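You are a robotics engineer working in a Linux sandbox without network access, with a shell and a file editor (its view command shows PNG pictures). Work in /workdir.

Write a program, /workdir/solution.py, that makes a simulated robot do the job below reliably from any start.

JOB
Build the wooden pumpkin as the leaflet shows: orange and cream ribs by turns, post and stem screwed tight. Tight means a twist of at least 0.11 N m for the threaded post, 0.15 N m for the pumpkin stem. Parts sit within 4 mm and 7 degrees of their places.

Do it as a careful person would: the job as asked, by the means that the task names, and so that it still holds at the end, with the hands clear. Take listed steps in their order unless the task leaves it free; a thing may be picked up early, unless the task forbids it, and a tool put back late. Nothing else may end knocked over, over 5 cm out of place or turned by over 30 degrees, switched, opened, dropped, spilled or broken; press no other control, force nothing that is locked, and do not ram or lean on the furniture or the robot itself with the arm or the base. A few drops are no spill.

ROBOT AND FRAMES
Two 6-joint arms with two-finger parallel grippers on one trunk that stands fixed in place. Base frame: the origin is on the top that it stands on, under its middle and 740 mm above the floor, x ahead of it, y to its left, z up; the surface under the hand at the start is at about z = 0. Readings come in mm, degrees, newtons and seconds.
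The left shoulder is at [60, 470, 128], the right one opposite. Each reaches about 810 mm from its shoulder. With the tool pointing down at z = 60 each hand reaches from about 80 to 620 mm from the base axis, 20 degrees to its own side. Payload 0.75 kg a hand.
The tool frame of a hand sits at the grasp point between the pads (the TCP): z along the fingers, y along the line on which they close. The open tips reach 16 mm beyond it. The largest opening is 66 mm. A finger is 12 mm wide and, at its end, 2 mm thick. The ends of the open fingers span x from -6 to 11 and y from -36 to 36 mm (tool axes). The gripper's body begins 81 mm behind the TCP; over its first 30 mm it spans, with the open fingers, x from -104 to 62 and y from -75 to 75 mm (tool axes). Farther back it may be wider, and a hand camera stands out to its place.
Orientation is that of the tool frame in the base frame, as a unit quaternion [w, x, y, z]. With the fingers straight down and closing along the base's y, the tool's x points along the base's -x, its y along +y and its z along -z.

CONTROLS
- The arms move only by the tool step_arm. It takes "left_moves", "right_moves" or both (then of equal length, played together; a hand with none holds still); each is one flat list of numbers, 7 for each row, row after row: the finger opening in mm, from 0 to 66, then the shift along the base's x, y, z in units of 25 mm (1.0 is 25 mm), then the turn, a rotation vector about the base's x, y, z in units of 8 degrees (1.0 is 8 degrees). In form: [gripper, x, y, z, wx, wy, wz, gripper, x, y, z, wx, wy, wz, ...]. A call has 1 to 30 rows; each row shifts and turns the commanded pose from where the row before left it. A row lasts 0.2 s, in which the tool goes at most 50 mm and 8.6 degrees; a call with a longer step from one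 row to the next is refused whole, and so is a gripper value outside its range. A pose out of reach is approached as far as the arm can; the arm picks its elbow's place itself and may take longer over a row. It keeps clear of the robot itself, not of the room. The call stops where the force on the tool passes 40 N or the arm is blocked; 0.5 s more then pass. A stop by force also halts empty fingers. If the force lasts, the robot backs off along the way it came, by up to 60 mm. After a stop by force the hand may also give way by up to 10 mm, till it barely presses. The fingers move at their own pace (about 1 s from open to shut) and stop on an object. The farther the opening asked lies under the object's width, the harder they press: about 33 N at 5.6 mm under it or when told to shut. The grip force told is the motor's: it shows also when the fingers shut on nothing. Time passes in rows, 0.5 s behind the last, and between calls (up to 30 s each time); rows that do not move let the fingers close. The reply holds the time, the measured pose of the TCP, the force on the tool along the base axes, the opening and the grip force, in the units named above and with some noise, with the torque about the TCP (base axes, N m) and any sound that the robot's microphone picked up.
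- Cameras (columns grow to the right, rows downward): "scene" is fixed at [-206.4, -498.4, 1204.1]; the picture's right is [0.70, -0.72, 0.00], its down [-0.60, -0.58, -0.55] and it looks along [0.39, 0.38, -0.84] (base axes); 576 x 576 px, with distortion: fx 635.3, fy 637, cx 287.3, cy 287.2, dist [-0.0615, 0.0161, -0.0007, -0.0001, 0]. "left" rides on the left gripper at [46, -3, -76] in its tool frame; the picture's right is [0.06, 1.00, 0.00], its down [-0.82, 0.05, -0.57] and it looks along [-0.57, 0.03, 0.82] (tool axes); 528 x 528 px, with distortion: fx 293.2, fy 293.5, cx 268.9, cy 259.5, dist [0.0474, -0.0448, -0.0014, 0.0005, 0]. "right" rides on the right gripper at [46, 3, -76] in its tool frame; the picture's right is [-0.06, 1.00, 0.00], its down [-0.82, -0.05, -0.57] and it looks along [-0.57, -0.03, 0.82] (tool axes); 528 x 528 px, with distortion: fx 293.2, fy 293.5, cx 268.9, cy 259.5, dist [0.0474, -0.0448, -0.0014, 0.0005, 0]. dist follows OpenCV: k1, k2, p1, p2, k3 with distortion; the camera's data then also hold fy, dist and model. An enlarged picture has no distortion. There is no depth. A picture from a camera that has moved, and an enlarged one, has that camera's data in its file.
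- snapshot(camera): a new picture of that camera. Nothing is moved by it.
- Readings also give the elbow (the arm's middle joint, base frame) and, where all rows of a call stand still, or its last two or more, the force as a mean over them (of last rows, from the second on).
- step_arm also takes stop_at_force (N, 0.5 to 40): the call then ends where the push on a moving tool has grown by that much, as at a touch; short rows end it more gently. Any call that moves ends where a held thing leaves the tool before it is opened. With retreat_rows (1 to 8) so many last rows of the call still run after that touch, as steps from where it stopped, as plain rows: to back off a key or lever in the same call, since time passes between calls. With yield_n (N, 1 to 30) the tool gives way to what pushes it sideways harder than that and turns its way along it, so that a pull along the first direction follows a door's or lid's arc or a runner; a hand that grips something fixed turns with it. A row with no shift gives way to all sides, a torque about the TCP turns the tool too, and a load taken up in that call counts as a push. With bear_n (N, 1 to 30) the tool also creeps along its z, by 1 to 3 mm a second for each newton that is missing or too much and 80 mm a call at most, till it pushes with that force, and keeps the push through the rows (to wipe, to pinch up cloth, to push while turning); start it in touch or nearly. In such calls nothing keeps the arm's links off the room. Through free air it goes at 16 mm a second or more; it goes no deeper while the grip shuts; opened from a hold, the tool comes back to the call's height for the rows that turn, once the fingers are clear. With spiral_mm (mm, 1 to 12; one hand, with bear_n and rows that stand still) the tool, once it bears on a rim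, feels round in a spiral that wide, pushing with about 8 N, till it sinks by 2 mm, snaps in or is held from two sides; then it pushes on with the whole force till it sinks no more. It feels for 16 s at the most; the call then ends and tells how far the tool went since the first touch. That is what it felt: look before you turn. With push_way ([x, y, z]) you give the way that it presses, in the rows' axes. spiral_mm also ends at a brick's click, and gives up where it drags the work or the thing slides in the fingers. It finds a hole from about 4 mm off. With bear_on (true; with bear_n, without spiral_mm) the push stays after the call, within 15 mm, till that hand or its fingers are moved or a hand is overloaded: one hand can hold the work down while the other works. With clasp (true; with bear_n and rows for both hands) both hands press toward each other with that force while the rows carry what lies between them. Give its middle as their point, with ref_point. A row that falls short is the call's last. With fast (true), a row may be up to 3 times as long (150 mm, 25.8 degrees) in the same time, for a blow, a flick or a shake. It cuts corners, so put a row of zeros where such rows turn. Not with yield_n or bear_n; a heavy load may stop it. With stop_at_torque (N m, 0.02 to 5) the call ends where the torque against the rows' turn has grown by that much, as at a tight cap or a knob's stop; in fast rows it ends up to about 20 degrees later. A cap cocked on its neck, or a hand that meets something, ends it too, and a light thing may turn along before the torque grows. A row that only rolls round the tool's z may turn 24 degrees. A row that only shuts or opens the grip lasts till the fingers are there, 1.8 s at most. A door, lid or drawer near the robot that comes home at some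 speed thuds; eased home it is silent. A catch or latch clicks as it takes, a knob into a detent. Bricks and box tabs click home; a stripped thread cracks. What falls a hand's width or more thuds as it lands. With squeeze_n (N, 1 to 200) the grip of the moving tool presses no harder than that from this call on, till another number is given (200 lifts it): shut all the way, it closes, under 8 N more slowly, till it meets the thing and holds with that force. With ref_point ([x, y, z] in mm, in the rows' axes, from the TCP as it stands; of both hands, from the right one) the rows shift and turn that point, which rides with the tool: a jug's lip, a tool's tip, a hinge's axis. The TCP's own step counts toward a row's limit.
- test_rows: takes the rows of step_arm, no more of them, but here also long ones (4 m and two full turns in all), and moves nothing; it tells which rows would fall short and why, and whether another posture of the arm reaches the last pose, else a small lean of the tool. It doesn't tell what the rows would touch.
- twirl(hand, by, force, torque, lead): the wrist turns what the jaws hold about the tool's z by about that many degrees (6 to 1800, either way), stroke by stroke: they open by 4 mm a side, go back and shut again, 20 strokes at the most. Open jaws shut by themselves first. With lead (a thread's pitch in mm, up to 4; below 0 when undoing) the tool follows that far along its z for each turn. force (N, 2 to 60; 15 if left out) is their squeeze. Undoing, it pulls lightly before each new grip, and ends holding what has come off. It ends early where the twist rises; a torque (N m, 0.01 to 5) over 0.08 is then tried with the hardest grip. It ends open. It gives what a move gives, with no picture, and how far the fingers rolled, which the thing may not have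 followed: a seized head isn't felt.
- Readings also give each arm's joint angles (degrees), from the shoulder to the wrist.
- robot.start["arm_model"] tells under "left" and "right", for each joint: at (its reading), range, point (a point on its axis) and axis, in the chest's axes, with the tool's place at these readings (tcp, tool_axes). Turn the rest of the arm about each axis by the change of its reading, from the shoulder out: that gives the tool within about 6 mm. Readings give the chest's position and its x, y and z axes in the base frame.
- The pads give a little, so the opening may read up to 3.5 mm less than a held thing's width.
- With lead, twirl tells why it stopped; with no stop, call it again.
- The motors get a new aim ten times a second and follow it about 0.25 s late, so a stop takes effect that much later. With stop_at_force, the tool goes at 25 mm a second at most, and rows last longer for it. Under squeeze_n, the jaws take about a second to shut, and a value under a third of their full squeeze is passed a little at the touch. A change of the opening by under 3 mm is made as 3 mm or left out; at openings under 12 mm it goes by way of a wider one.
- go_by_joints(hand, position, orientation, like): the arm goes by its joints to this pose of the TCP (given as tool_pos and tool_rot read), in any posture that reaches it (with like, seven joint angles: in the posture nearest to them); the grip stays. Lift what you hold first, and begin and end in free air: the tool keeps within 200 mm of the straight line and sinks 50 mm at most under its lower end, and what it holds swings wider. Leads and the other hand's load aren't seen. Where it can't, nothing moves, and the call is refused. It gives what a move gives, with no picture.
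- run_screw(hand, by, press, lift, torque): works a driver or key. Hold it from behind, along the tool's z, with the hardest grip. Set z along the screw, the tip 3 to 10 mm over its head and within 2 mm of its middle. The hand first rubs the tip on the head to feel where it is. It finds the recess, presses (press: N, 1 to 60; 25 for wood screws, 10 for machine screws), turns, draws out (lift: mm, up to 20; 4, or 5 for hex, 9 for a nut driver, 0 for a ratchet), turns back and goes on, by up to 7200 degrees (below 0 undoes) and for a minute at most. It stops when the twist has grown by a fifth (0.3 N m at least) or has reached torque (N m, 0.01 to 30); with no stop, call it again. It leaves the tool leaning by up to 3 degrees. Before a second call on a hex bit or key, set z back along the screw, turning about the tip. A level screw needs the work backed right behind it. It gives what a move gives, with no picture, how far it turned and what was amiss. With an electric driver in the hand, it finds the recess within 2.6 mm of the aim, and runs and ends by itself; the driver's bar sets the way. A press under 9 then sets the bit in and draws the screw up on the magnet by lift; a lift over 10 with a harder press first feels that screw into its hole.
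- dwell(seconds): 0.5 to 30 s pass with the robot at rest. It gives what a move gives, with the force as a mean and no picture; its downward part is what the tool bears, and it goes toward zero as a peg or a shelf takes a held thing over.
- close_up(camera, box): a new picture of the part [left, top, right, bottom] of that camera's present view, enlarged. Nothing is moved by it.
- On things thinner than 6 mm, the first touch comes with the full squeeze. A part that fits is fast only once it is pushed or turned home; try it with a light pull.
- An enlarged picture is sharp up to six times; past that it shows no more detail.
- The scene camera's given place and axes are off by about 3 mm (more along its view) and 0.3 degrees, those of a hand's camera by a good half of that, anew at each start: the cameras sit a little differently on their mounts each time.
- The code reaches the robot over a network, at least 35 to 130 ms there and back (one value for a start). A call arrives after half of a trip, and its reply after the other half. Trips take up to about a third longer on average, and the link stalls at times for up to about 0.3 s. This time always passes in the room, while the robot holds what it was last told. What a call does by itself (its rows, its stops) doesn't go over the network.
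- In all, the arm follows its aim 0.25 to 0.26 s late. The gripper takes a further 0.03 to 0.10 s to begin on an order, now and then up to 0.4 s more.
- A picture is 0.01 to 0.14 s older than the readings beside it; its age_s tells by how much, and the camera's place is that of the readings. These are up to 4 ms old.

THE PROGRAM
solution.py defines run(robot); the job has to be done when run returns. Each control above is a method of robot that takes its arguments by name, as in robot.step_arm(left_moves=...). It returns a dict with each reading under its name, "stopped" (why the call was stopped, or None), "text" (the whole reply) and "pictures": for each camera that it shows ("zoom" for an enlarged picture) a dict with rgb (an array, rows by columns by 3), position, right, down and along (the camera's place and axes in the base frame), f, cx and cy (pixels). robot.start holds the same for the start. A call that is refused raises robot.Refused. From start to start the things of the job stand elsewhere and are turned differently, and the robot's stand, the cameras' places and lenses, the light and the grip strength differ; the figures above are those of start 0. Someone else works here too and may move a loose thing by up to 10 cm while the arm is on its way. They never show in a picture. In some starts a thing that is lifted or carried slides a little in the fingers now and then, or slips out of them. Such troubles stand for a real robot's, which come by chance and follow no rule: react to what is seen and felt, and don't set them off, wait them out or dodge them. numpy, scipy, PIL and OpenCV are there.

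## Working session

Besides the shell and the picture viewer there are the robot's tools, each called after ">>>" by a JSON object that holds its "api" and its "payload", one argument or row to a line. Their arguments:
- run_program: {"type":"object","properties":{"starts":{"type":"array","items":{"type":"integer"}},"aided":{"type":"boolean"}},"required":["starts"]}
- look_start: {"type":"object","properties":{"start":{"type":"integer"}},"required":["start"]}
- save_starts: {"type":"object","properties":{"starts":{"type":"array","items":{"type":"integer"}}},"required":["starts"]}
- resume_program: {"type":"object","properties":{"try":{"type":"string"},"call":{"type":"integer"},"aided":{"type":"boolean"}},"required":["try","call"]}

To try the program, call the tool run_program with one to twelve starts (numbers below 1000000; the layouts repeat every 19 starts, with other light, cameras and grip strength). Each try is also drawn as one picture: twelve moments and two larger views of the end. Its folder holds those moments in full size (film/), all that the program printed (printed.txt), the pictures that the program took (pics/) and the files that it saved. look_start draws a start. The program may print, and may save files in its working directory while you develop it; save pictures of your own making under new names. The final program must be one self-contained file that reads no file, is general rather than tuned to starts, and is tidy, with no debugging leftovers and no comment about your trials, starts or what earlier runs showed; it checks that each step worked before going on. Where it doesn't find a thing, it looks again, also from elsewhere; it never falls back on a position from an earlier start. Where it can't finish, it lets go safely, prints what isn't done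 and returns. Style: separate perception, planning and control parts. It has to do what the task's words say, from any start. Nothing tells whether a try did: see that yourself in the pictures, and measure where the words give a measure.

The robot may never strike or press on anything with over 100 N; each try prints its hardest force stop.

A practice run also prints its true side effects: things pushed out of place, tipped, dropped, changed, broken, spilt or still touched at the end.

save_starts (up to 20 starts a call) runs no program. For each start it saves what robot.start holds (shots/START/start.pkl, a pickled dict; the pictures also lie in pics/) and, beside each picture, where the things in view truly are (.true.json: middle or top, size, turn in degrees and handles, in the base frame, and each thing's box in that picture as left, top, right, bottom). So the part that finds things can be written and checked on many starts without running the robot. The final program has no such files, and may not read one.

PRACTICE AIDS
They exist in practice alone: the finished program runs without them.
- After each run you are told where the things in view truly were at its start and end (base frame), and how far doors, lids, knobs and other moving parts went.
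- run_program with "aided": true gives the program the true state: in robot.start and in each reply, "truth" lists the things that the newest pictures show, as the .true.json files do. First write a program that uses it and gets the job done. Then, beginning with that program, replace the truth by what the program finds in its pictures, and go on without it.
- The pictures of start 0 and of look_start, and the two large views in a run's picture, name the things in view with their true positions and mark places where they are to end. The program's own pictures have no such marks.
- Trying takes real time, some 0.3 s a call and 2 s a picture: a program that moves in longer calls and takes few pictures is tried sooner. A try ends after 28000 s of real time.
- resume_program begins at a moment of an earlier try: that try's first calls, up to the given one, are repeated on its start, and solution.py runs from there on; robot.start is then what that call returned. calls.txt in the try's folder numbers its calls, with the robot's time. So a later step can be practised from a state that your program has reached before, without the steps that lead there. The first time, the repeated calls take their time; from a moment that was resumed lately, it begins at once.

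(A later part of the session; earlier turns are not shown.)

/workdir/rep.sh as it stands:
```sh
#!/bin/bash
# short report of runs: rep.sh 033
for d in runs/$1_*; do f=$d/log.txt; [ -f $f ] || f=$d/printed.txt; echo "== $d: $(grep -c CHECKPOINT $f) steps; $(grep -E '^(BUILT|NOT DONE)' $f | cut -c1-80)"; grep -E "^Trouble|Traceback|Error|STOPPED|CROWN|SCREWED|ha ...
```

>>> {"api": "run_program", "payload": {
  "starts": [13,16,17,18,10,7],
  "aided": true
}}

```text
start 13: the program ran to its end; ended at 1501 s after 1241 calls; force stops 0; side effects: none; picture: runs/042_start13/film.png
truly, at the start (base frame, mm): round pumpkin base middle [215.0, -22.0, 19.0], turned -99.0 degrees; orange rib middle [389.0, 449.0, 78.0], turned -155.0 degrees; cream rib middle [427.0, 369.0, 78.0], turned -155.0 degrees; orange rib middle [408.0, 409.0, 78.0], turned -155.0 degrees; cream rib middle [478.0, -256.0, 78.0], turned -152.0 degrees; orange rib middle [457.0, -217.0, 78.0], turned -152.0 degrees; cream rib middle [446.0, 329.0, 78.0], turned -155.0 degrees; orange rib middle [499.0, -295.0, 78.0], turned -152.0 degrees; cream rib middle [519.0, -334.0, 78.0], turned -152.0 degrees; green crown middle [372.0, 173.0, 11.0], turned -118.0 degrees; wooden leaf middle [138.0, -204.0, 43.0], turned -174.0 degrees; wooden leaf middle [143.0, -247.0, 43.0], turned -174.0 degrees; threaded post middle [458.0, 287.0, 81.0], turned 115.0 degrees; pumpkin stem middle [371.0, -104.0, 22.0], turned 93.0 degrees; long rib rack middle [421.0, 366.0, 11.0], turned -65.0 degrees; short rib rack middle [482.0, -279.0, 11.0], turned -62.0 degrees
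truly, at the end (base frame, mm): round pumpkin base middle [215.0, -22.0, 19.0], turned -99.0 degrees; orange rib middle [225.0, 40.0, 80.0], turned 81.0 degrees; cream rib middle [266.0, 15.0, 80.0], turned 36.0 degrees; orange rib middle [152.0, -12.0, 80.0], turned 170.0 degrees; cream rib middle [163.0, -59.0, 80.0], turned -144.0 degrees; orange rib middle [205.0, -84.0, 80.0], turned -99.0 degrees; cream rib middle [178.0, 29.0, 80.0], turned 126.0 degrees; orange rib middle [277.0, -32.0, 80.0], turned -9.0 degrees; cream rib middle [252.0, -73.0, 80.0], turned -54.0 degrees; green crown middle [215.0, -22.0, 153.0], turned 167.0 degrees; wooden leaf middle [171.0, -12.0, 184.0], turned 167.0 degrees; wooden leaf middle [257.0, -33.0, 184.0], turned -13.0 degrees; threaded post middle [215.0, -22.0, 99.0], turned -174.0 degrees; pumpkin stem middle [215.0, -22.0, 186.0], turned 50.0 degrees; leaf pane middle [280.0, -889.0, 66.0], turned 0.0 degrees; long rib rack middle [420.0, 366.0, 11.0], turned -65.0 degrees
BUILT
[]

start 16: the program ran to its end; ended at 2262 s after 2059 calls; force stops 0; side effects: none; picture: runs/042_start16/film.png
truly, at the start (base frame, mm): round pumpkin base middle [278.0, -58.0, 19.0], turned -108.0 degrees; orange rib middle [389.0, 409.0, 78.0], turned -170.0 degrees; cream rib middle [404.0, 323.0, 78.0], turned -170.0 degrees; orange rib middle [397.0, 366.0, 78.0], turned -170.0 degrees; cream rib middle [477.0, -346.0, 78.0], turned -158.0 degrees; orange rib middle [461.0, -305.0, 78.0], turned -158.0 degrees; cream rib middle [412.0, 280.0, 78.0], turned -170.0 degrees; orange rib middle [493.0, -387.0, 78.0], turned -158.0 degrees; cream rib middle [509.0, -428.0, 78.0], turned -158.0 degrees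; green crown middle [234.0, 175.0, 11.0], turned -101.0 degrees; wooden leaf middle [283.0, -324.0, 43.0], turned -158.0 degrees; wooden leaf middle [300.0, -365.0, 43.0], turned -158.0 degrees; threaded post middle [414.0, 235.0, 81.0], turned 100.0 degrees; pumpkin stem middle [277.0, -226.0, 22.0], turned 116.0 degrees; short rib rack middle [479.0, -369.0, 11.0], turned -68.0 degrees; leaf block middle [313.0, -336.0, 11.0], turned -68.0 degrees
truly, at the end (base frame, mm): round pumpkin base middle [278.0, -57.0, 19.0], turned -108.0 degrees; orange rib middle [298.0, 4.0, 80.0], turned 72.0 degrees; cream rib middle [307.0, -113.0, 80.0], turned -63.0 degrees; orange rib middle [218.0, -38.0, 80.0], turned 162.0 degrees; cream rib middle [335.0, -28.0, 80.0], turned 27.0 degrees; orange rib middle [259.0, -117.0, 80.0], turned -108.0 degrees; cream rib middle [249.0, 0.0, 80.0], turned 117.0 degrees; orange rib middle [339.0, -76.0, 80.0], turned -18.0 degrees; cream rib middle [222.0, -86.0, 80.0], turned -153.0 degrees; green crown middle [278.0, -57.0, 153.0], turned -126.0 degrees; wooden leaf middle [285.0, -324.0, 43.0], turned -159.0 degrees; wooden leaf middle [300.0, -365.0, 43.0], turned -159.0 degrees; threaded post middle [278.0, -57.0, 99.0], turned 73.0 degrees; pumpkin stem middle [278.0, -57.0, 186.0], turned 149.0 degrees; leaf pane middle [280.0, -939.0, 66.0], turned 0.0 degrees; leaf pane middle [280.0, -987.0, 66.0], turned 0.0 degrees
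Trouble: the crown is not where it was.
Trouble: the leaf does not go in.
Trouble: the leaf does not go in.
Trouble: the leaf does not go in.
Trouble: the leaf does not go in.
Trouble: the leaf does not go in.
Trouble: the leaf does not go in.
Trouble: the leaf does not go in.
NOT DONE: leaf 1, leaf 2, the last look
[]

start 17: the program ran to its end; ended at 1383 s after 1145 calls; force stops 0; side effects: none; picture: runs/042_start17/film.png
truly, at the start (base frame, mm): round pumpkin base middle [258.0, -1.0, 19.0], turned -123.0 degrees; orange rib middle [484.0, 471.0, 78.0], turned 174.0 degrees; cream rib middle [475.0, 383.0, 78.0], turned 174.0 degrees; orange rib middle [480.0, 427.0, 78.0], turned 174.0 degrees; cream rib middle [506.0, -329.0, 78.0], turned -157.0 degrees; orange rib middle [489.0, -289.0, 78.0], turned -157.0 degrees; cream rib middle [471.0, 339.0, 78.0], turned 174.0 degrees; orange rib middle [523.0, -370.0, 78.0], turned -157.0 degrees; cream rib middle [540.0, -411.0, 78.0], turned -157.0 degrees; green crown middle [318.0, 236.0, 11.0], turned -111.0 degrees; wooden leaf middle [181.0, -233.0, 43.0], turned -149.0 degrees; wooden leaf middle [204.0, -271.0, 43.0], turned -149.0 degrees; threaded post middle [460.0, 296.0, 81.0], turned 84.0 degrees; pumpkin stem middle [345.0, -178.0, 22.0], turned 95.0 degrees; short rib rack middle [508.0, -352.0, 11.0], turned -67.0 degrees; leaf block middle [212.0, -240.0, 11.0], turned -59.0 degrees
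truly, at the end (base frame, mm): round pumpkin base middle [257.0, 0.0, 19.0], turned -124.0 degrees; orange rib middle [319.0, 12.0, 80.0], turned 11.0 degrees; cream rib middle [291.0, 54.0, 80.0], turned 56.0 degrees; orange rib middle [245.0, 62.0, 80.0], turned 101.0 degrees; cream rib middle [222.0, -52.0, 80.0], turned -124.0 degrees; orange rib middle [195.0, -12.0, 80.0], turned -169.0 degrees; cream rib middle [206.0, 37.0, 80.0], turned 146.0 degrees; orange rib middle [270.0, -62.0, 80.0], turned -79.0 degrees; cream rib middle [310.0, -35.0, 80.0], turned -34.0 degrees; green crown middle [257.0, 0.0, 153.0], turned 103.0 degrees; wooden leaf middle [267.0, -43.0, 184.0], turned -77.0 degrees; wooden leaf middle [247.0, 43.0, 184.0], turned 103.0 degrees; threaded post middle [257.0, 0.0, 99.0], turned 162.0 degrees; pumpkin stem middle [257.0, 0.0, 186.0], turned 122.0 degrees; leaf pane middle [330.0, -889.0, 66.0], turned 0.0 degrees; leaf pane middle [330.0, -937.0, 66.0], turned 0.0 degrees
BUILT
[]

start 18: the program ran to its end; ended at 1484 s after 1189 calls; force stops 0; side effects: none; picture: runs/042_start18/film.png
truly, at the start (base frame, mm): round pumpkin base middle [188.0, 44.0, 19.0], turned -106.0 degrees; orange rib middle [400.0, 390.0, 78.0], turned -167.0 degrees; cream rib middle [420.0, 304.0, 78.0], turned -167.0 degrees; orange rib middle [410.0, 347.0, 78.0], turned -167.0 degrees; cream rib middle [423.0, -301.0, 78.0], turned 146.0 degrees; orange rib middle [448.0, -265.0, 78.0], turned 146.0 degrees; cream rib middle [430.0, 261.0, 78.0], turned -167.0 degrees; orange rib middle [398.0, -337.0, 78.0], turned 146.0 degrees; cream rib middle [373.0, -373.0, 78.0], turned 146.0 degrees; green crown middle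 [156.0, 246.0, 11.0], turned -118.0 degrees; wooden leaf middle [152.0, -240.0, 43.0], turned -165.0 degrees; wooden leaf middle [163.0, -283.0, 43.0], turned -165.0 degrees; threaded post middle [434.0, 217.0, 81.0], turned 103.0 degrees; pumpkin stem middle [226.0, -137.0, 22.0], turned 91.0 degrees; short rib rack middle [405.0, -315.0, 11.0], turned -124.0 degrees; long rib rack middle [414.0, 302.0, 11.0], turned -77.0 degrees
truly, at the end (base frame, mm): round pumpkin base middle [187.0, 45.0, 19.0], turned -106.0 degrees; orange rib middle [132.0, 13.0, 80.0], turned -151.0 degrees; cream rib middle [170.0, -16.0, 80.0], turned -106.0 degrees; orange rib middle [243.0, 76.0, 80.0], turned 30.0 degrees; cream rib middle [248.0, 27.0, 80.0], turned -16.0 degrees; orange rib middle [219.0, -11.0, 80.0], turned -61.0 degrees; cream rib middle [204.0, 105.0, 80.0], turned 74.0 degrees; orange rib middle [156.0, 100.0, 80.0], turned 119.0 degrees; cream rib middle [126.0, 62.0, 80.0], turned 165.0 degrees; green crown middle [188.0, 44.0, 153.0], turned -59.0 degrees; wooden leaf middle [164.0, 81.0, 184.0], turned 121.0 degrees; wooden leaf middle [210.0, 6.0, 185.0], turned -60.0 degrees; threaded post middle [187.0, 45.0, 99.0], turned -162.0 degrees; pumpkin stem middle [187.0, 45.0, 186.0], turned 36.0 degrees; leaf pane middle [280.0, -839.0, 66.0], turned 0.0 degrees; leaf pane middle [280.0, -887.0, 66.0], turned 0.0 degrees
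BUILT
[]

start 10: the program ran to its end; ended at 1565 s after 1338 calls; force stops 0; side effects: none; picture: runs/042_start10/film.png
truly, at the start (base frame, mm): round pumpkin base middle [249.0, -43.0, 19.0], turned -65.0 degrees; orange rib middle [366.0, 402.0, 78.0], turned -144.0 degrees; cream rib middle [418.0, 331.0, 78.0], turned -144.0 degrees; orange rib middle [392.0, 367.0, 78.0], turned -144.0 degrees; cream rib middle [477.0, -382.0, 78.0], turned 153.0 degrees; orange rib middle [497.0, -343.0, 78.0], turned 153.0 degrees; cream rib middle [444.0, 295.0, 78.0], turned -144.0 degrees; orange rib middle [458.0, -421.0, 78.0], turned 153.0 degrees; cream rib middle [438.0, -461.0, 78.0], turned 153.0 degrees; green crown middle [170.0, 175.0, 11.0], turned -90.0 degrees; wooden leaf middle [177.0, -318.0, 43.0], turned -143.0 degrees; wooden leaf middle [203.0, -353.0, 43.0], turned -143.0 degrees; threaded post middle [464.0, 256.0, 81.0], turned 126.0 degrees; pumpkin stem middle [349.0, -212.0, 22.0], turned 97.0 degrees; long rib rack middle [412.0, 327.0, 11.0], turned -54.0 degrees; leaf block middle [209.0, -322.0, 11.0], turned -53.0 degrees
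truly, at the end (base frame, mm): round pumpkin base middle [250.0, -43.0, 19.0], turned -66.0 degrees; orange rib middle [272.0, 16.0, 80.0], turned 69.0 degrees; cream rib middle [224.0, 14.0, 80.0], turned 114.0 degrees; orange rib middle [190.0, -21.0, 80.0], turned 159.0 degrees; cream rib middle [192.0, -70.0, 80.0], turned -156.0 degrees; orange rib middle [309.0, -66.0, 80.0], turned -21.0 degrees; cream rib middle [308.0, -18.0, 80.0], turned 24.0 degrees; orange rib middle [227.0, -103.0, 80.0], turned -111.0 degrees; cream rib middle [276.0, -101.0, 80.0], turned -66.0 degrees; green crown middle [250.0, -44.0, 153.0], turned -21.0 degrees; wooden leaf middle [291.0, -60.0, 184.0], turned -21.0 degrees; wooden leaf middle [209.0, -29.0, 185.0], turned 160.0 degrees; threaded post middle [250.0, -43.0, 99.0], turned 63.0 degrees; pumpkin stem middle [250.0, -43.0, 186.0], turned 142.0 degrees; long rib rack middle [411.0, 327.0, 11.0], turned -54.0 degrees; leaf block middle [209.0, -322.0, 11.0], turned -52.0 degrees
Trouble: the left arm stopped: out of reach.
BUILT
[]

start 7: the program ran to its end; ended at 1377 s after 1149 calls; force stops 0; side effects: none; picture: runs/042_start7/film.png
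truly, at the start (base frame, mm): round pumpkin base middle [259.0, -73.0, 19.0], turned -82.0 degrees; orange rib middle [352.0, 451.0, 78.0], turned 178.0 degrees; cream rib middle [348.0, 363.0, 78.0], turned 178.0 degrees; orange rib middle [350.0, 407.0, 78.0], turned 178.0 degrees; cream rib middle [477.0, -283.0, 78.0], turned -151.0 degrees; orange rib middle [455.0, -244.0, 78.0], turned -151.0 degrees; cream rib middle [346.0, 319.0, 78.0], turned 178.0 degrees; orange rib middle [498.0, -321.0, 78.0], turned -151.0 degrees; cream rib middle [520.0, -360.0, 78.0], turned -151.0 degrees; green crown middle [154.0, 123.0, 11.0], turned -98.0 degrees; wooden leaf middle [245.0, -310.0, 43.0], turned -177.0 degrees; wooden leaf middle [248.0, -354.0, 43.0], turned -177.0 degrees; threaded post middle [338.0, 276.0, 81.0], turned 88.0 degrees; pumpkin stem middle [102.0, -202.0, 22.0], turned 74.0 degrees; short rib rack middle [482.0, -305.0, 11.0], turned -61.0 degrees; leaf block middle [270.0, -331.0, 11.0], turned -87.0 degrees
truly, at the end (base frame, mm): round pumpkin base middle [260.0, -73.0, 19.0], turned -83.0 degrees; orange rib middle [252.0, -10.0, 80.0], turned 97.0 degrees; cream rib middle [299.0, -23.0, 80.0], turned 52.0 degrees; orange rib middle [268.0, -136.0, 80.0], turned -82.0 degrees; cream rib middle [221.0, -123.0, 80.0], turned -128.0 degrees; orange rib middle [197.0, -82.0, 80.0], turned -173.0 degrees; cream rib middle [210.0, -35.0, 80.0], turned 142.0 degrees; orange rib middle [323.0, -65.0, 80.0], turned 8.0 degrees; cream rib middle [311.0, -112.0, 80.0], turned -38.0 degrees; green crown middle [261.0, -74.0, 153.0], turned -81.0 degrees; wooden leaf middle [268.0, -117.0, 184.0], turned -81.0 degrees; wooden leaf middle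 [254.0, -30.0, 184.0], turned 99.0 degrees; threaded post middle [260.0, -73.0, 99.0], turned -173.0 degrees; pumpkin stem middle [260.0, -73.0, 186.0], turned 9.0 degrees; leaf pane middle [280.0, -939.0, 66.0], turned 0.0 degrees; leaf pane middle [280.0, -987.0, 66.0], turned 0.0 degrees
BUILT
[]
```

```bash
cd /workdir && ./rep.sh 042 12 | cut -c1-120; sed -n '/CHECKPOINT s10/,/does not go in/p' runs/042_start16/log.txt | grep -vE "^\S+ +\S+ cpu *[0-9]+\]   fit" | cut -c1-150 | sed -E 's/ +[0-9]+s cpu *[0-9]+\] +/] /' | head -90; grep RISEN runs/042_start1[36]/log.txt | cut -c50-140
```

```text
== runs/042_start10: 16 steps; BUILT
[319] SCREWED post 0.183
Trouble: the left arm stopped: out of reach.
[998] CROWN 3.6 true 4.0
[1189] SCREWED stem 0.214
[1192] CROWN -4.4 true -4.0
[1192] swivel crown
[1215] CROWN -0.3 true 0.0
== runs/042_start13: 16 steps; BUILT
[315] SCREWED post 0.173
[935] CROWN 3.3 true 3.0
[1117] SCREWED stem 0.213
[1120] CROWN -3.6 true -4.0
== runs/042_start16: 13 steps; NOT DONE: leaf 1, leaf 2, the last look
[290] SCREWED post 0.218
Trouble: the crown is not where it was.
[812] SPOT left crown  [145. 187.  10.] 0 true ([155.0, 189.0, 11.0], 0, [0.0, 21.0])
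[937] CROWN 4.9 true -7.0
[1103] SCREWED stem 0.229
[1106] CROWN 4.2 true -10.0
[1106] swivel crown
[1125] CROWN 5.5 true -14.0
[1125] swivel crown
[1143] CROWN 3.0 true -19.0
Trouble: the leaf does not go in.
Trouble: the leaf does not go in.
== runs/042_start17: 16 steps; BUILT
[261] SCREWED post 0.232
[866] CROWN 3.0 true 3.0
[1027] SCREWED stem 0.274
[1030] CROWN 2.4 true 2.0
== runs/042_start18: 16 steps; BUILT
[283] SCREWED post 0.239
[889] CROWN 3.7 true 4.0
[1056] SCREWED stem 0.264
[1059] CROWN 2.6 true 3.0
== runs/042_start7: 16 steps; BUILT
[268] SCREWED post 0.227
[855] CROWN 3.4 true 4.0
[1025] SCREWED stem 0.243
[1028] CROWN 2.2 true 2.0
[877] CHECKPOINT s10 call 877
[877] ROUTE stem [('right', 0.9, [0.0, 0.0, 25.0], 10)]
[877] pick stem
[888] TRUE pumpkin stem (278, -226, 22, 115, 0)
[888] took 22.6 23.5
[889] TRUE pumpkin stem (277, -226, 25, 116, 1)
[890] TRUE pumpkin stem (278, -226, 29, 116, 1)
[891] TRUE pumpkin stem (277, -226, 31, 116, 1)
[892] TRUE pumpkin stem (277, -227, 35, 116, 1)
[893] TRUE pumpkin stem (277, -226, 37, 116, 1)
[894] TRUE pumpkin stem (277, -226, 49, 116, 1)
[894] hover right post
[896] TRUE pumpkin stem (281, -56, 211, 169, 1)
[900] gauge [ 2.64  1.59 14.25] [-0.07 -0.86 -0.01] sup 0.90 [ 0.48 -0.03 -1.43  0.31 -0.44 -0.11]
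[901] TRUE pumpkin stem (278, -58, 212, 169, 0)
[905] gauge [-0.79 -0.41 15.69] [-0.92 -0.59 -0.06] sup 0.88 [ 0.53  0.   -1.52  0.33 -0.55 -0.3 ]
[906] TRUE pumpkin stem (278, -56, 208, 169, 0)
[907] TRUE pumpkin stem (278, -57, 199, 169, 0)
[908] TRUE pumpkin stem (278, -57, 203, 169, 0)
[910] TRUE pumpkin stem (279, -57, 201, 169, 0)
[913] gauge [ 0.15 -0.03  4.62] [-1.01 -0.66 -0.09] sup 0.83 [ 0.5  -0.   -1.39  0.47 -0.66 -0.4 ]
[914] TRUE pumpkin stem (278, -58, 198, 169, 0)
[916] TRUE pumpkin stem (279, -56, 200, 169, 0)
[917] TRUE pumpkin stem (279, -57, 198, 169, 0)
[919] TRUE pumpkin stem (278, -57, 195, 169, 0)
[920] TRUE pumpkin stem (279, -57, 192, 169, 0)
[923] pressed 6.4 calls 10 [ 5.8 11.1  8.3] [0.28 0.57 0.49 0.05 0.17 0.33]
[926] gauge [-0.18 -0.24 -6.04] [-0.88 -0.55 -0.36] sup 0.87 [ 0.27  0.05 -1.27  0.91 -0.32 -0.26]
[926] release right
[932] gauge [  0.28  -0.13 -11.53] [-0.13  0.32  0.  ] sup 0.88
[932] OFFSEAT stem [ 0.28 -0.12 -0.53 -0.13  0.32  0.  ]
[937] gauge [ -0.75   0.62 -23.88] [-0.54  0.37  1.89] sup 0.95
[937] CROWN 4.9 true -7.0
[937] screw_down stem post
[962] gauge [ 0.6  0.2 -5.1] [-0.59  0.2  -0.  ] sup 0.80
[967] TRUE pumpkin stem (278, -58, 191, 165, 0)
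[968] TRUE pumpkin stem (278, -58, 191, 161, 0)
[969] TRUE pumpkin stem (278, -58, 191, 157, 0)
[970] TRUE pumpkin stem (278, -58, 190, 137, 0)
[971] TRUE pumpkin stem (278, -58, 190, 117, 0)
[972] TRUE pumpkin stem (278, -58, 190, 98, 0)
[973] TRUE pumpkin stem (278, -58, 190, 78, 0)
[974] TRUE pumpkin stem (278, -58, 190, 58, 0)
[975] TRUE pumpkin stem (278, -57, 190, 38, 0)
[976] TRUE pumpkin stem (278, -57, 190, 18, 0)
[977] TRUE pumpkin stem (278, -58, 190, -2, 0)
[978] TRUE pumpkin stem (278, -58, 190, -21, 0)
[979] TRUE pumpkin stem (278, -58, 190, -41, 0)
[980] TRUE pumpkin stem (278, -58, 190, -61, 0)
[981] TRUE pumpkin stem (278, -58, 190, -81, 0)
[982] TRUE pumpkin stem (278, -58, 190, -100, 0)
[983] TRUE pumpkin stem (278, -58, 190, -120, 0)
[984] TRUE pumpkin stem (278, -58, 190, -140, 0)
[985] TRUE pumpkin stem (278, -58, 189, -147, 0)
[985] stroke 0.044 False friction 0.116 calls 19 gap 23.4
[989] gauge [ 0.47  0.33 -6.25] [-0.36  0.7  -0.  ] sup 0.87
[997] TRUE pumpkin stem (278, -58, 189, -150, 0)
[998] TRUE pumpkin stem (278, -58, 189, -154, 0)
[999] TRUE pumpkin stem (278, -58, 189, -158, 0)
[1000] TRUE pumpkin stem (278, -58, 189, -178, 0)
[1001] TRUE pumpkin stem (278, -58, 189, 163, 0)
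[1002] TRUE pumpkin stem (278, -57, 189, 143, 0)
[1003] TRUE pumpkin stem (278, -57, 189, 123, 0)
[1004] TRUE pumpkin stem (278, -57, 189, 103, 0)
[1005] TRUE pumpkin stem (278, -57, 189, 83, 0)
[1006] TRUE pumpkin stem (278, -57, 189, 64, 0)
[1007] TRUE pumpkin stem (278, -57, 189, 44, 0)
[1008] TRUE pumpkin stem (278, -57, 189, 24, 0)
[1009] TRUE pumpkin stem (278, -58, 189, 4, 0)
[1010] TRUE pumpkin stem (278, -58, 189, -15, 0)
[1011] TRUE pumpkin stem (278, -58, 189, -35, 0)
[1012] TRUE pumpkin stem (278, -58, 189, -55, 0)
[1013] TRUE pumpkin stem (278, -58, 188, -75, 0)
[1014] TRUE pumpkin stem (278, -58, 188, -94, 0)
[1015] TRUE pumpkin stem (278, -58, 188, -103, 0)
[1015] stroke 0.064 False friction 0.116 calls 19 gap 22.4
[1019] gauge [ 0.28  0.24 -8.8 ] [ 0.15  0.43 -0.  ] sup 0.85
[1025] TRUE pumpkin stem (278, -57, 188, -107, 0)
[1026] TRUE pumpkin stem (278, -57, 188, -111, 0)
[1027] TRUE pumpkin stem (278, -57, 188, -115, 0)
[1028] TRUE pumpkin stem (278, -57, 188, -134, 0)
[1029] TRUE pumpkin stem (278, -57, 188, -154, 0)
[1030] TRUE pumpkin stem (278, -57, 188, -175, 0)
[1031] TRUE pumpkin stem (278, -57, 188, 165, 0)
[1032] TRUE pumpkin stem (278, -57, 188, 145, 0)
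[1033] TRUE pumpkin stem (278, -57, 188, 125, 0)
[1034] TRUE pumpkin stem (278, -57, 188, 106, 0)
[1035] TRUE pumpkin stem (278, -57, 188, 85, 0)
[1036] TRUE pumpkin stem (278, -57, 188, 65, 0)
[1037] TRUE pumpkin stem (278, -57, 188, 45, 0)
RISEN long rack False [0.68 0.27] [0.23 0.12]
RISEN long rack False [0.71 0.27] [0.41 0.18]
RISEN long rack False [0.71 0.26] [0.44 0.28]
RISEN short rack False [0.6  0.39] [0.42 0.15]
RISEN short rack False [0.49 0.4 ] [0.48 0.22]
RISEN long rack False [0.63 0.21] [0.6  0.19]
RISEN long rack False [0.98 0.29] [0.92 0.09]
RISEN short rack False [0.62 0.37] [0.61 0.27]
RISEN short rack False [0.63 0.33] [0.9  0.35]
 RISEN leaf block False [0.57 0.21] [0.4  0.23]
 RISEN leaf block False [0.64 0.27] [0.69 0.35]
RISEN long rack False [0.52 0.23] [0.23 0.07]
RISEN long rack False [0.63 0.22] [0.42 0.18]
RISEN long rack False [0.67 0.23] [0.51 0.34]
RISEN short rack False [0.6  0.26] [0.4  0.18]
RISEN short rack False [0.54 0.29] [0.48 0.34]
RISEN long rack False [0.58 0.25] [0.58 0.33]
RISEN long rack False [0.95 0.3 ] [0.98 0.2 ]
RISEN short rack False [0.67 0.28] [0.65 0.29]
RISEN short rack False [0.94 0.36] [0.9  0.28]
 RISEN leaf block False [0.67 0.22] [0.51 0.25]
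```

```bash
cd /workdir && wc -l src/*.py dbg.py x10.py && cat mk.sh rep.sh x10.py && ls runs | tail -20
```

```text
    90 src/a_math.py
   155 src/b_shapes.py
    44 src/c_kit.py
   273 src/d_vision.py
   117 src/e_search.py
   145 src/f_world.py
   110 src/g_kinematics.py
   211 src/h_planning.py
   233 src/i_control.py
   284 src/j_eyes.py
   156 src/k_cell.py
   407 src/l_hands.py
   151 src/m_job.py
    12 src/z_run.py
   145 dbg.py
    11 x10.py
  2544 total
#!/bin/bash
# build an experiment: library files + script
cat "$@" > /workdir/solution.py
#!/bin/bash
# short report of runs: rep.sh 033
for d in runs/$1_*; do f=$d/log.txt; [ -f $f ] || f=$d/printed.txt; echo "== $d: $(grep -c CHECKPOINT $f) steps; $(grep -E '^(BUILT|NOT DONE)' $f | cut -c1-80)"; grep -E "^Trouble|Traceback|Error|STOPPED|CROWN|SCREWED|hand_over|swivel|SPOT (left|right)" $f | sed -E 's/ +[0-9]+s cpu +[0-9]+\] +/] /' | cut -c1-150 | head -${2:-14}; done
trace(Hands,'hand_over','swivel','withdraw')
trace(Job,'recover','take_stock')
def run(robot):
    job=Job(Spy(robot)); steps=job.steps(); _D.save=False
    try:
        while steps and job.persist(steps[0][1]):
            dump(job,"s%02d"%(16-len(steps))); steps.pop(0); _D.save=True
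        if steps: job.give_up(); print("NOT DONE: "+", ".join(n for n,_ in steps))
        else: print("BUILT")
    except Exception: print(_tb.format_exc()[-1200:])
    print(job.doubts)
038_start5
039_start2
040_start0
040_start1
040_start10
040_start4
041_start11
041_start12
041_start13
041_start14
041_start15
041_start16
041_start17
041_start18
042_start10
042_start13
042_start16
042_start17
042_start18
042_start7
```

```bash
cd /workdir && cat src/m_job.py src/z_run.py
```

```text
# =====================================================================================
# The job
# =====================================================================================

RIB_SEATS = [turn(z=45 * slot) @ shift(SLOT_RADIUS) for slot in range(8)]
LEAF_SEATS = [turn(z=180 * slot) @ shift(LEAF_RADIUS, 0, CROWN_HEIGHT) for slot in range(2)]
STEM_SEAT = shift(z=CROWN_SEAT + CROWN_HEIGHT)


def same_place(one, other):
    return length(one[:3, 3] - other[:3, 3]) < 5


class Job(Hands):
    """The leaflet's steps. Each goes on from the state that it finds, so it can be tried again."""
    TRIES = 7
    CROWN_LEAD, CROWN_TOLERANCE = 3.0, 4.0

    def __init__(self, robot):
        super().__init__(robot)
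        self.shares, self.doubts = {}, []

    def steps(self):
        ribs = sorted(self.world.ribs, key=lambda rib: rib.material != "orange")
        return [("finding the parts", self.survey), ("the post", self.fit_post),
                *((f"{rib.name} {count % 4 + 1}", partial(self.fit_rib, rib)) for count, rib in enumerate(ribs)),
                ("the crown", self.fit_crown), ("the stem", self.fit_stem), ("lining up the crown", self.line_up_crown),
                *((f"leaf {count + 1}", partial(self.fit_leaf, leaf)) for count, leaf in enumerate(self.world.leaves)),
                ("the last look", self.review)]

    def tighten(self, part, onto, twist):
        borne = self.screw_down(part, onto)
        if borne < twist:
            self.doubts.append(f"the {part.name} may not be tight: it was felt to bear only {borne:.2f} N m")

    def fit_post(self):
        world = self.world
        if world.post not in world.mounted:
            self.mount(world.post, world.base, [np.eye(4)])
        self.tighten(world.post, world.base, POST_TWIST)

    def share_seats(self):
        """Give each rib the seat that is easiest to reach, the colours by turns."""
        world = self.world

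        def cost(rib, seat):
            if rib in world.mounted:
                return 0 if same_place(seat, world.mounted[rib]) else 1000
            return min(self.planner.direct(rib, [world.base.world() @ seat]).cost, 100)

        costs = np.array([[cost(rib, seat) for seat in RIB_SEATS] for rib in world.ribs])
        orange = np.array([rib.material == "orange" for rib in world.ribs])
        options = [costs + 10000 * (orange[:, None] != (np.arange(8) % 2 == parity)) for parity in (0, 1)]
        best = min(options, key=lambda option: option[linear_sum_assignment(option)].sum())
        return {rib: RIB_SEATS[slot] for rib, slot in zip(world.ribs, linear_sum_assignment(best)[1])}

    def fit_rib(self, rib):
        self.shares = self.shares or self.share_seats()
        self.mount(rib, self.world.base, [self.shares[rib]])

    def fit_crown(self):
        """Set the crown with its slots in line with the two orange ribs over which the leaves are easier to put.

        It is set a little ahead, since the stem drags it along.
        """
        world = self.world

        def cost(seat):
            places = [world.base.world() @ seat @ leaf_seat for leaf_seat in LEAF_SEATS]
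            return sum(min(self.planner.direct(world.leaves[0], [place]).cost, 20) for place in places)

        orange = self.orange_bearing() + self.CROWN_LEAD
        best = min((turn(z=orange + quarter) @ shift(z=CROWN_SEAT) for quarter in (0, 90)), key=cost)
        self.mount(world.crown, world.post, spun(inverse(upright(world.post.frame.local, 0)) @ best, 180))

    def orange_bearing(self):
        """Where on the base one of the orange ribs stands."""
        return bearing(next(self.world.mounted[rib] for rib in self.world.ribs if rib.material == "orange")[:3, 3])

    def crown_bearing(self):
        """How many degrees the cameras show the crown's slots to be out of line with the orange ribs."""
        world, points = self.world, thinned(self.world.crown.points(), 30)
        arm = min(self.arms, key=lambda arm: length(arm.tool.world()[:3, 3] - points[0]))
        self.look_toward(arm, points, facing=from_above)
        self.gauge(world.crown, world.post, world.mounted[world.crown], loose=[world.crown])
        world.mounted[world.crown] = shift(z=CROWN_SEAT) @ turn(z=bearing(world.crown.frame.local[:3, 0]))
        return wrap(bearing((inverse(world.base.world()) @ world.crown.world())[:3, 0]) - self.orange_bearing(), 90)

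    def line_up_crown(self, lead=0.0):
        """Turn the crown where it is out of line. Once it is clamped the post turns with it, so no more than needed."""
        for _ in range(3):
            off = self.crown_bearing() - lead
            if abs(off) < self.CROWN_TOLERANCE:
                return
            self.swivel(self.world.crown, np.sign(off) - off)
        raise Trouble("the crown does not stay in line with the orange ribs")

    def fit_stem(self):
        world = self.world
        if world.stem not in world.mounted:
            self.mount(world.stem, world.post, [STEM_SEAT])
        self.line_up_crown(self.CROWN_LEAD)
        self.tighten(world.stem, world.post, STEM_TWIST)

    def fit_leaf(self, leaf):
        world = self.world
        taken = [world.mounted[other] for other in world.leaves if other in world.mounted]
        self.mount(leaf, world.crown, [seat for seat in LEAF_SEATS if not any(same_place(seat, other) for other in taken)])

    def review(self):
        """Take the hands away and see that the pumpkin stands as it was built."""
        for arm in self.arms:
            self.park(arm)
        if not self.eyes.confirm([self.eyes.scene], self.world.base, [self.world.base.world()]):
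            raise Trouble("the pumpkin does not show as it was built")

    def recover(self):
        """Take the hands away and find out how things stand."""
        self.shares = {}
        for action in (self.withdraw, self.park):
            for arm in self.arms:
                succeeds(action, arm)
        succeeds(self.take_stock)

    def persist(self, step):
        """Do a step, starting over where it goes wrong; say whether it got done."""
        for _ in range(self.TRIES):
            if succeeds(step):
                return True
            self.recover()
        return False

    def give_up(self):
        """Let go safely of what is held, and take the hands away."""
        for arm in self.arms:
            if arm.part and arm.part.holder and not succeeds(self.put_back, arm):
                succeeds(self.withdraw, arm)
            if arm.part:
                succeeds(self.set_down, arm)
            succeeds(self.park, arm)


def succeeds(action, *arguments):
    try:
        action(*arguments)
    except Trouble as trouble:
        print(f"Trouble: {trouble}.")
        return False
    return True


def run(robot):
    job = Job(robot)
    steps = job.steps()
    while steps and job.persist(steps[0][1]):
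        steps.pop(0)
    if steps:
        job.give_up()
        print("Not done: " + ", ".join(name for name, _ in steps) + ".")
    else:
        print("The pumpkin is built.")
    for doubt in job.doubts:
        print(f"Doubt: {doubt}.")
```

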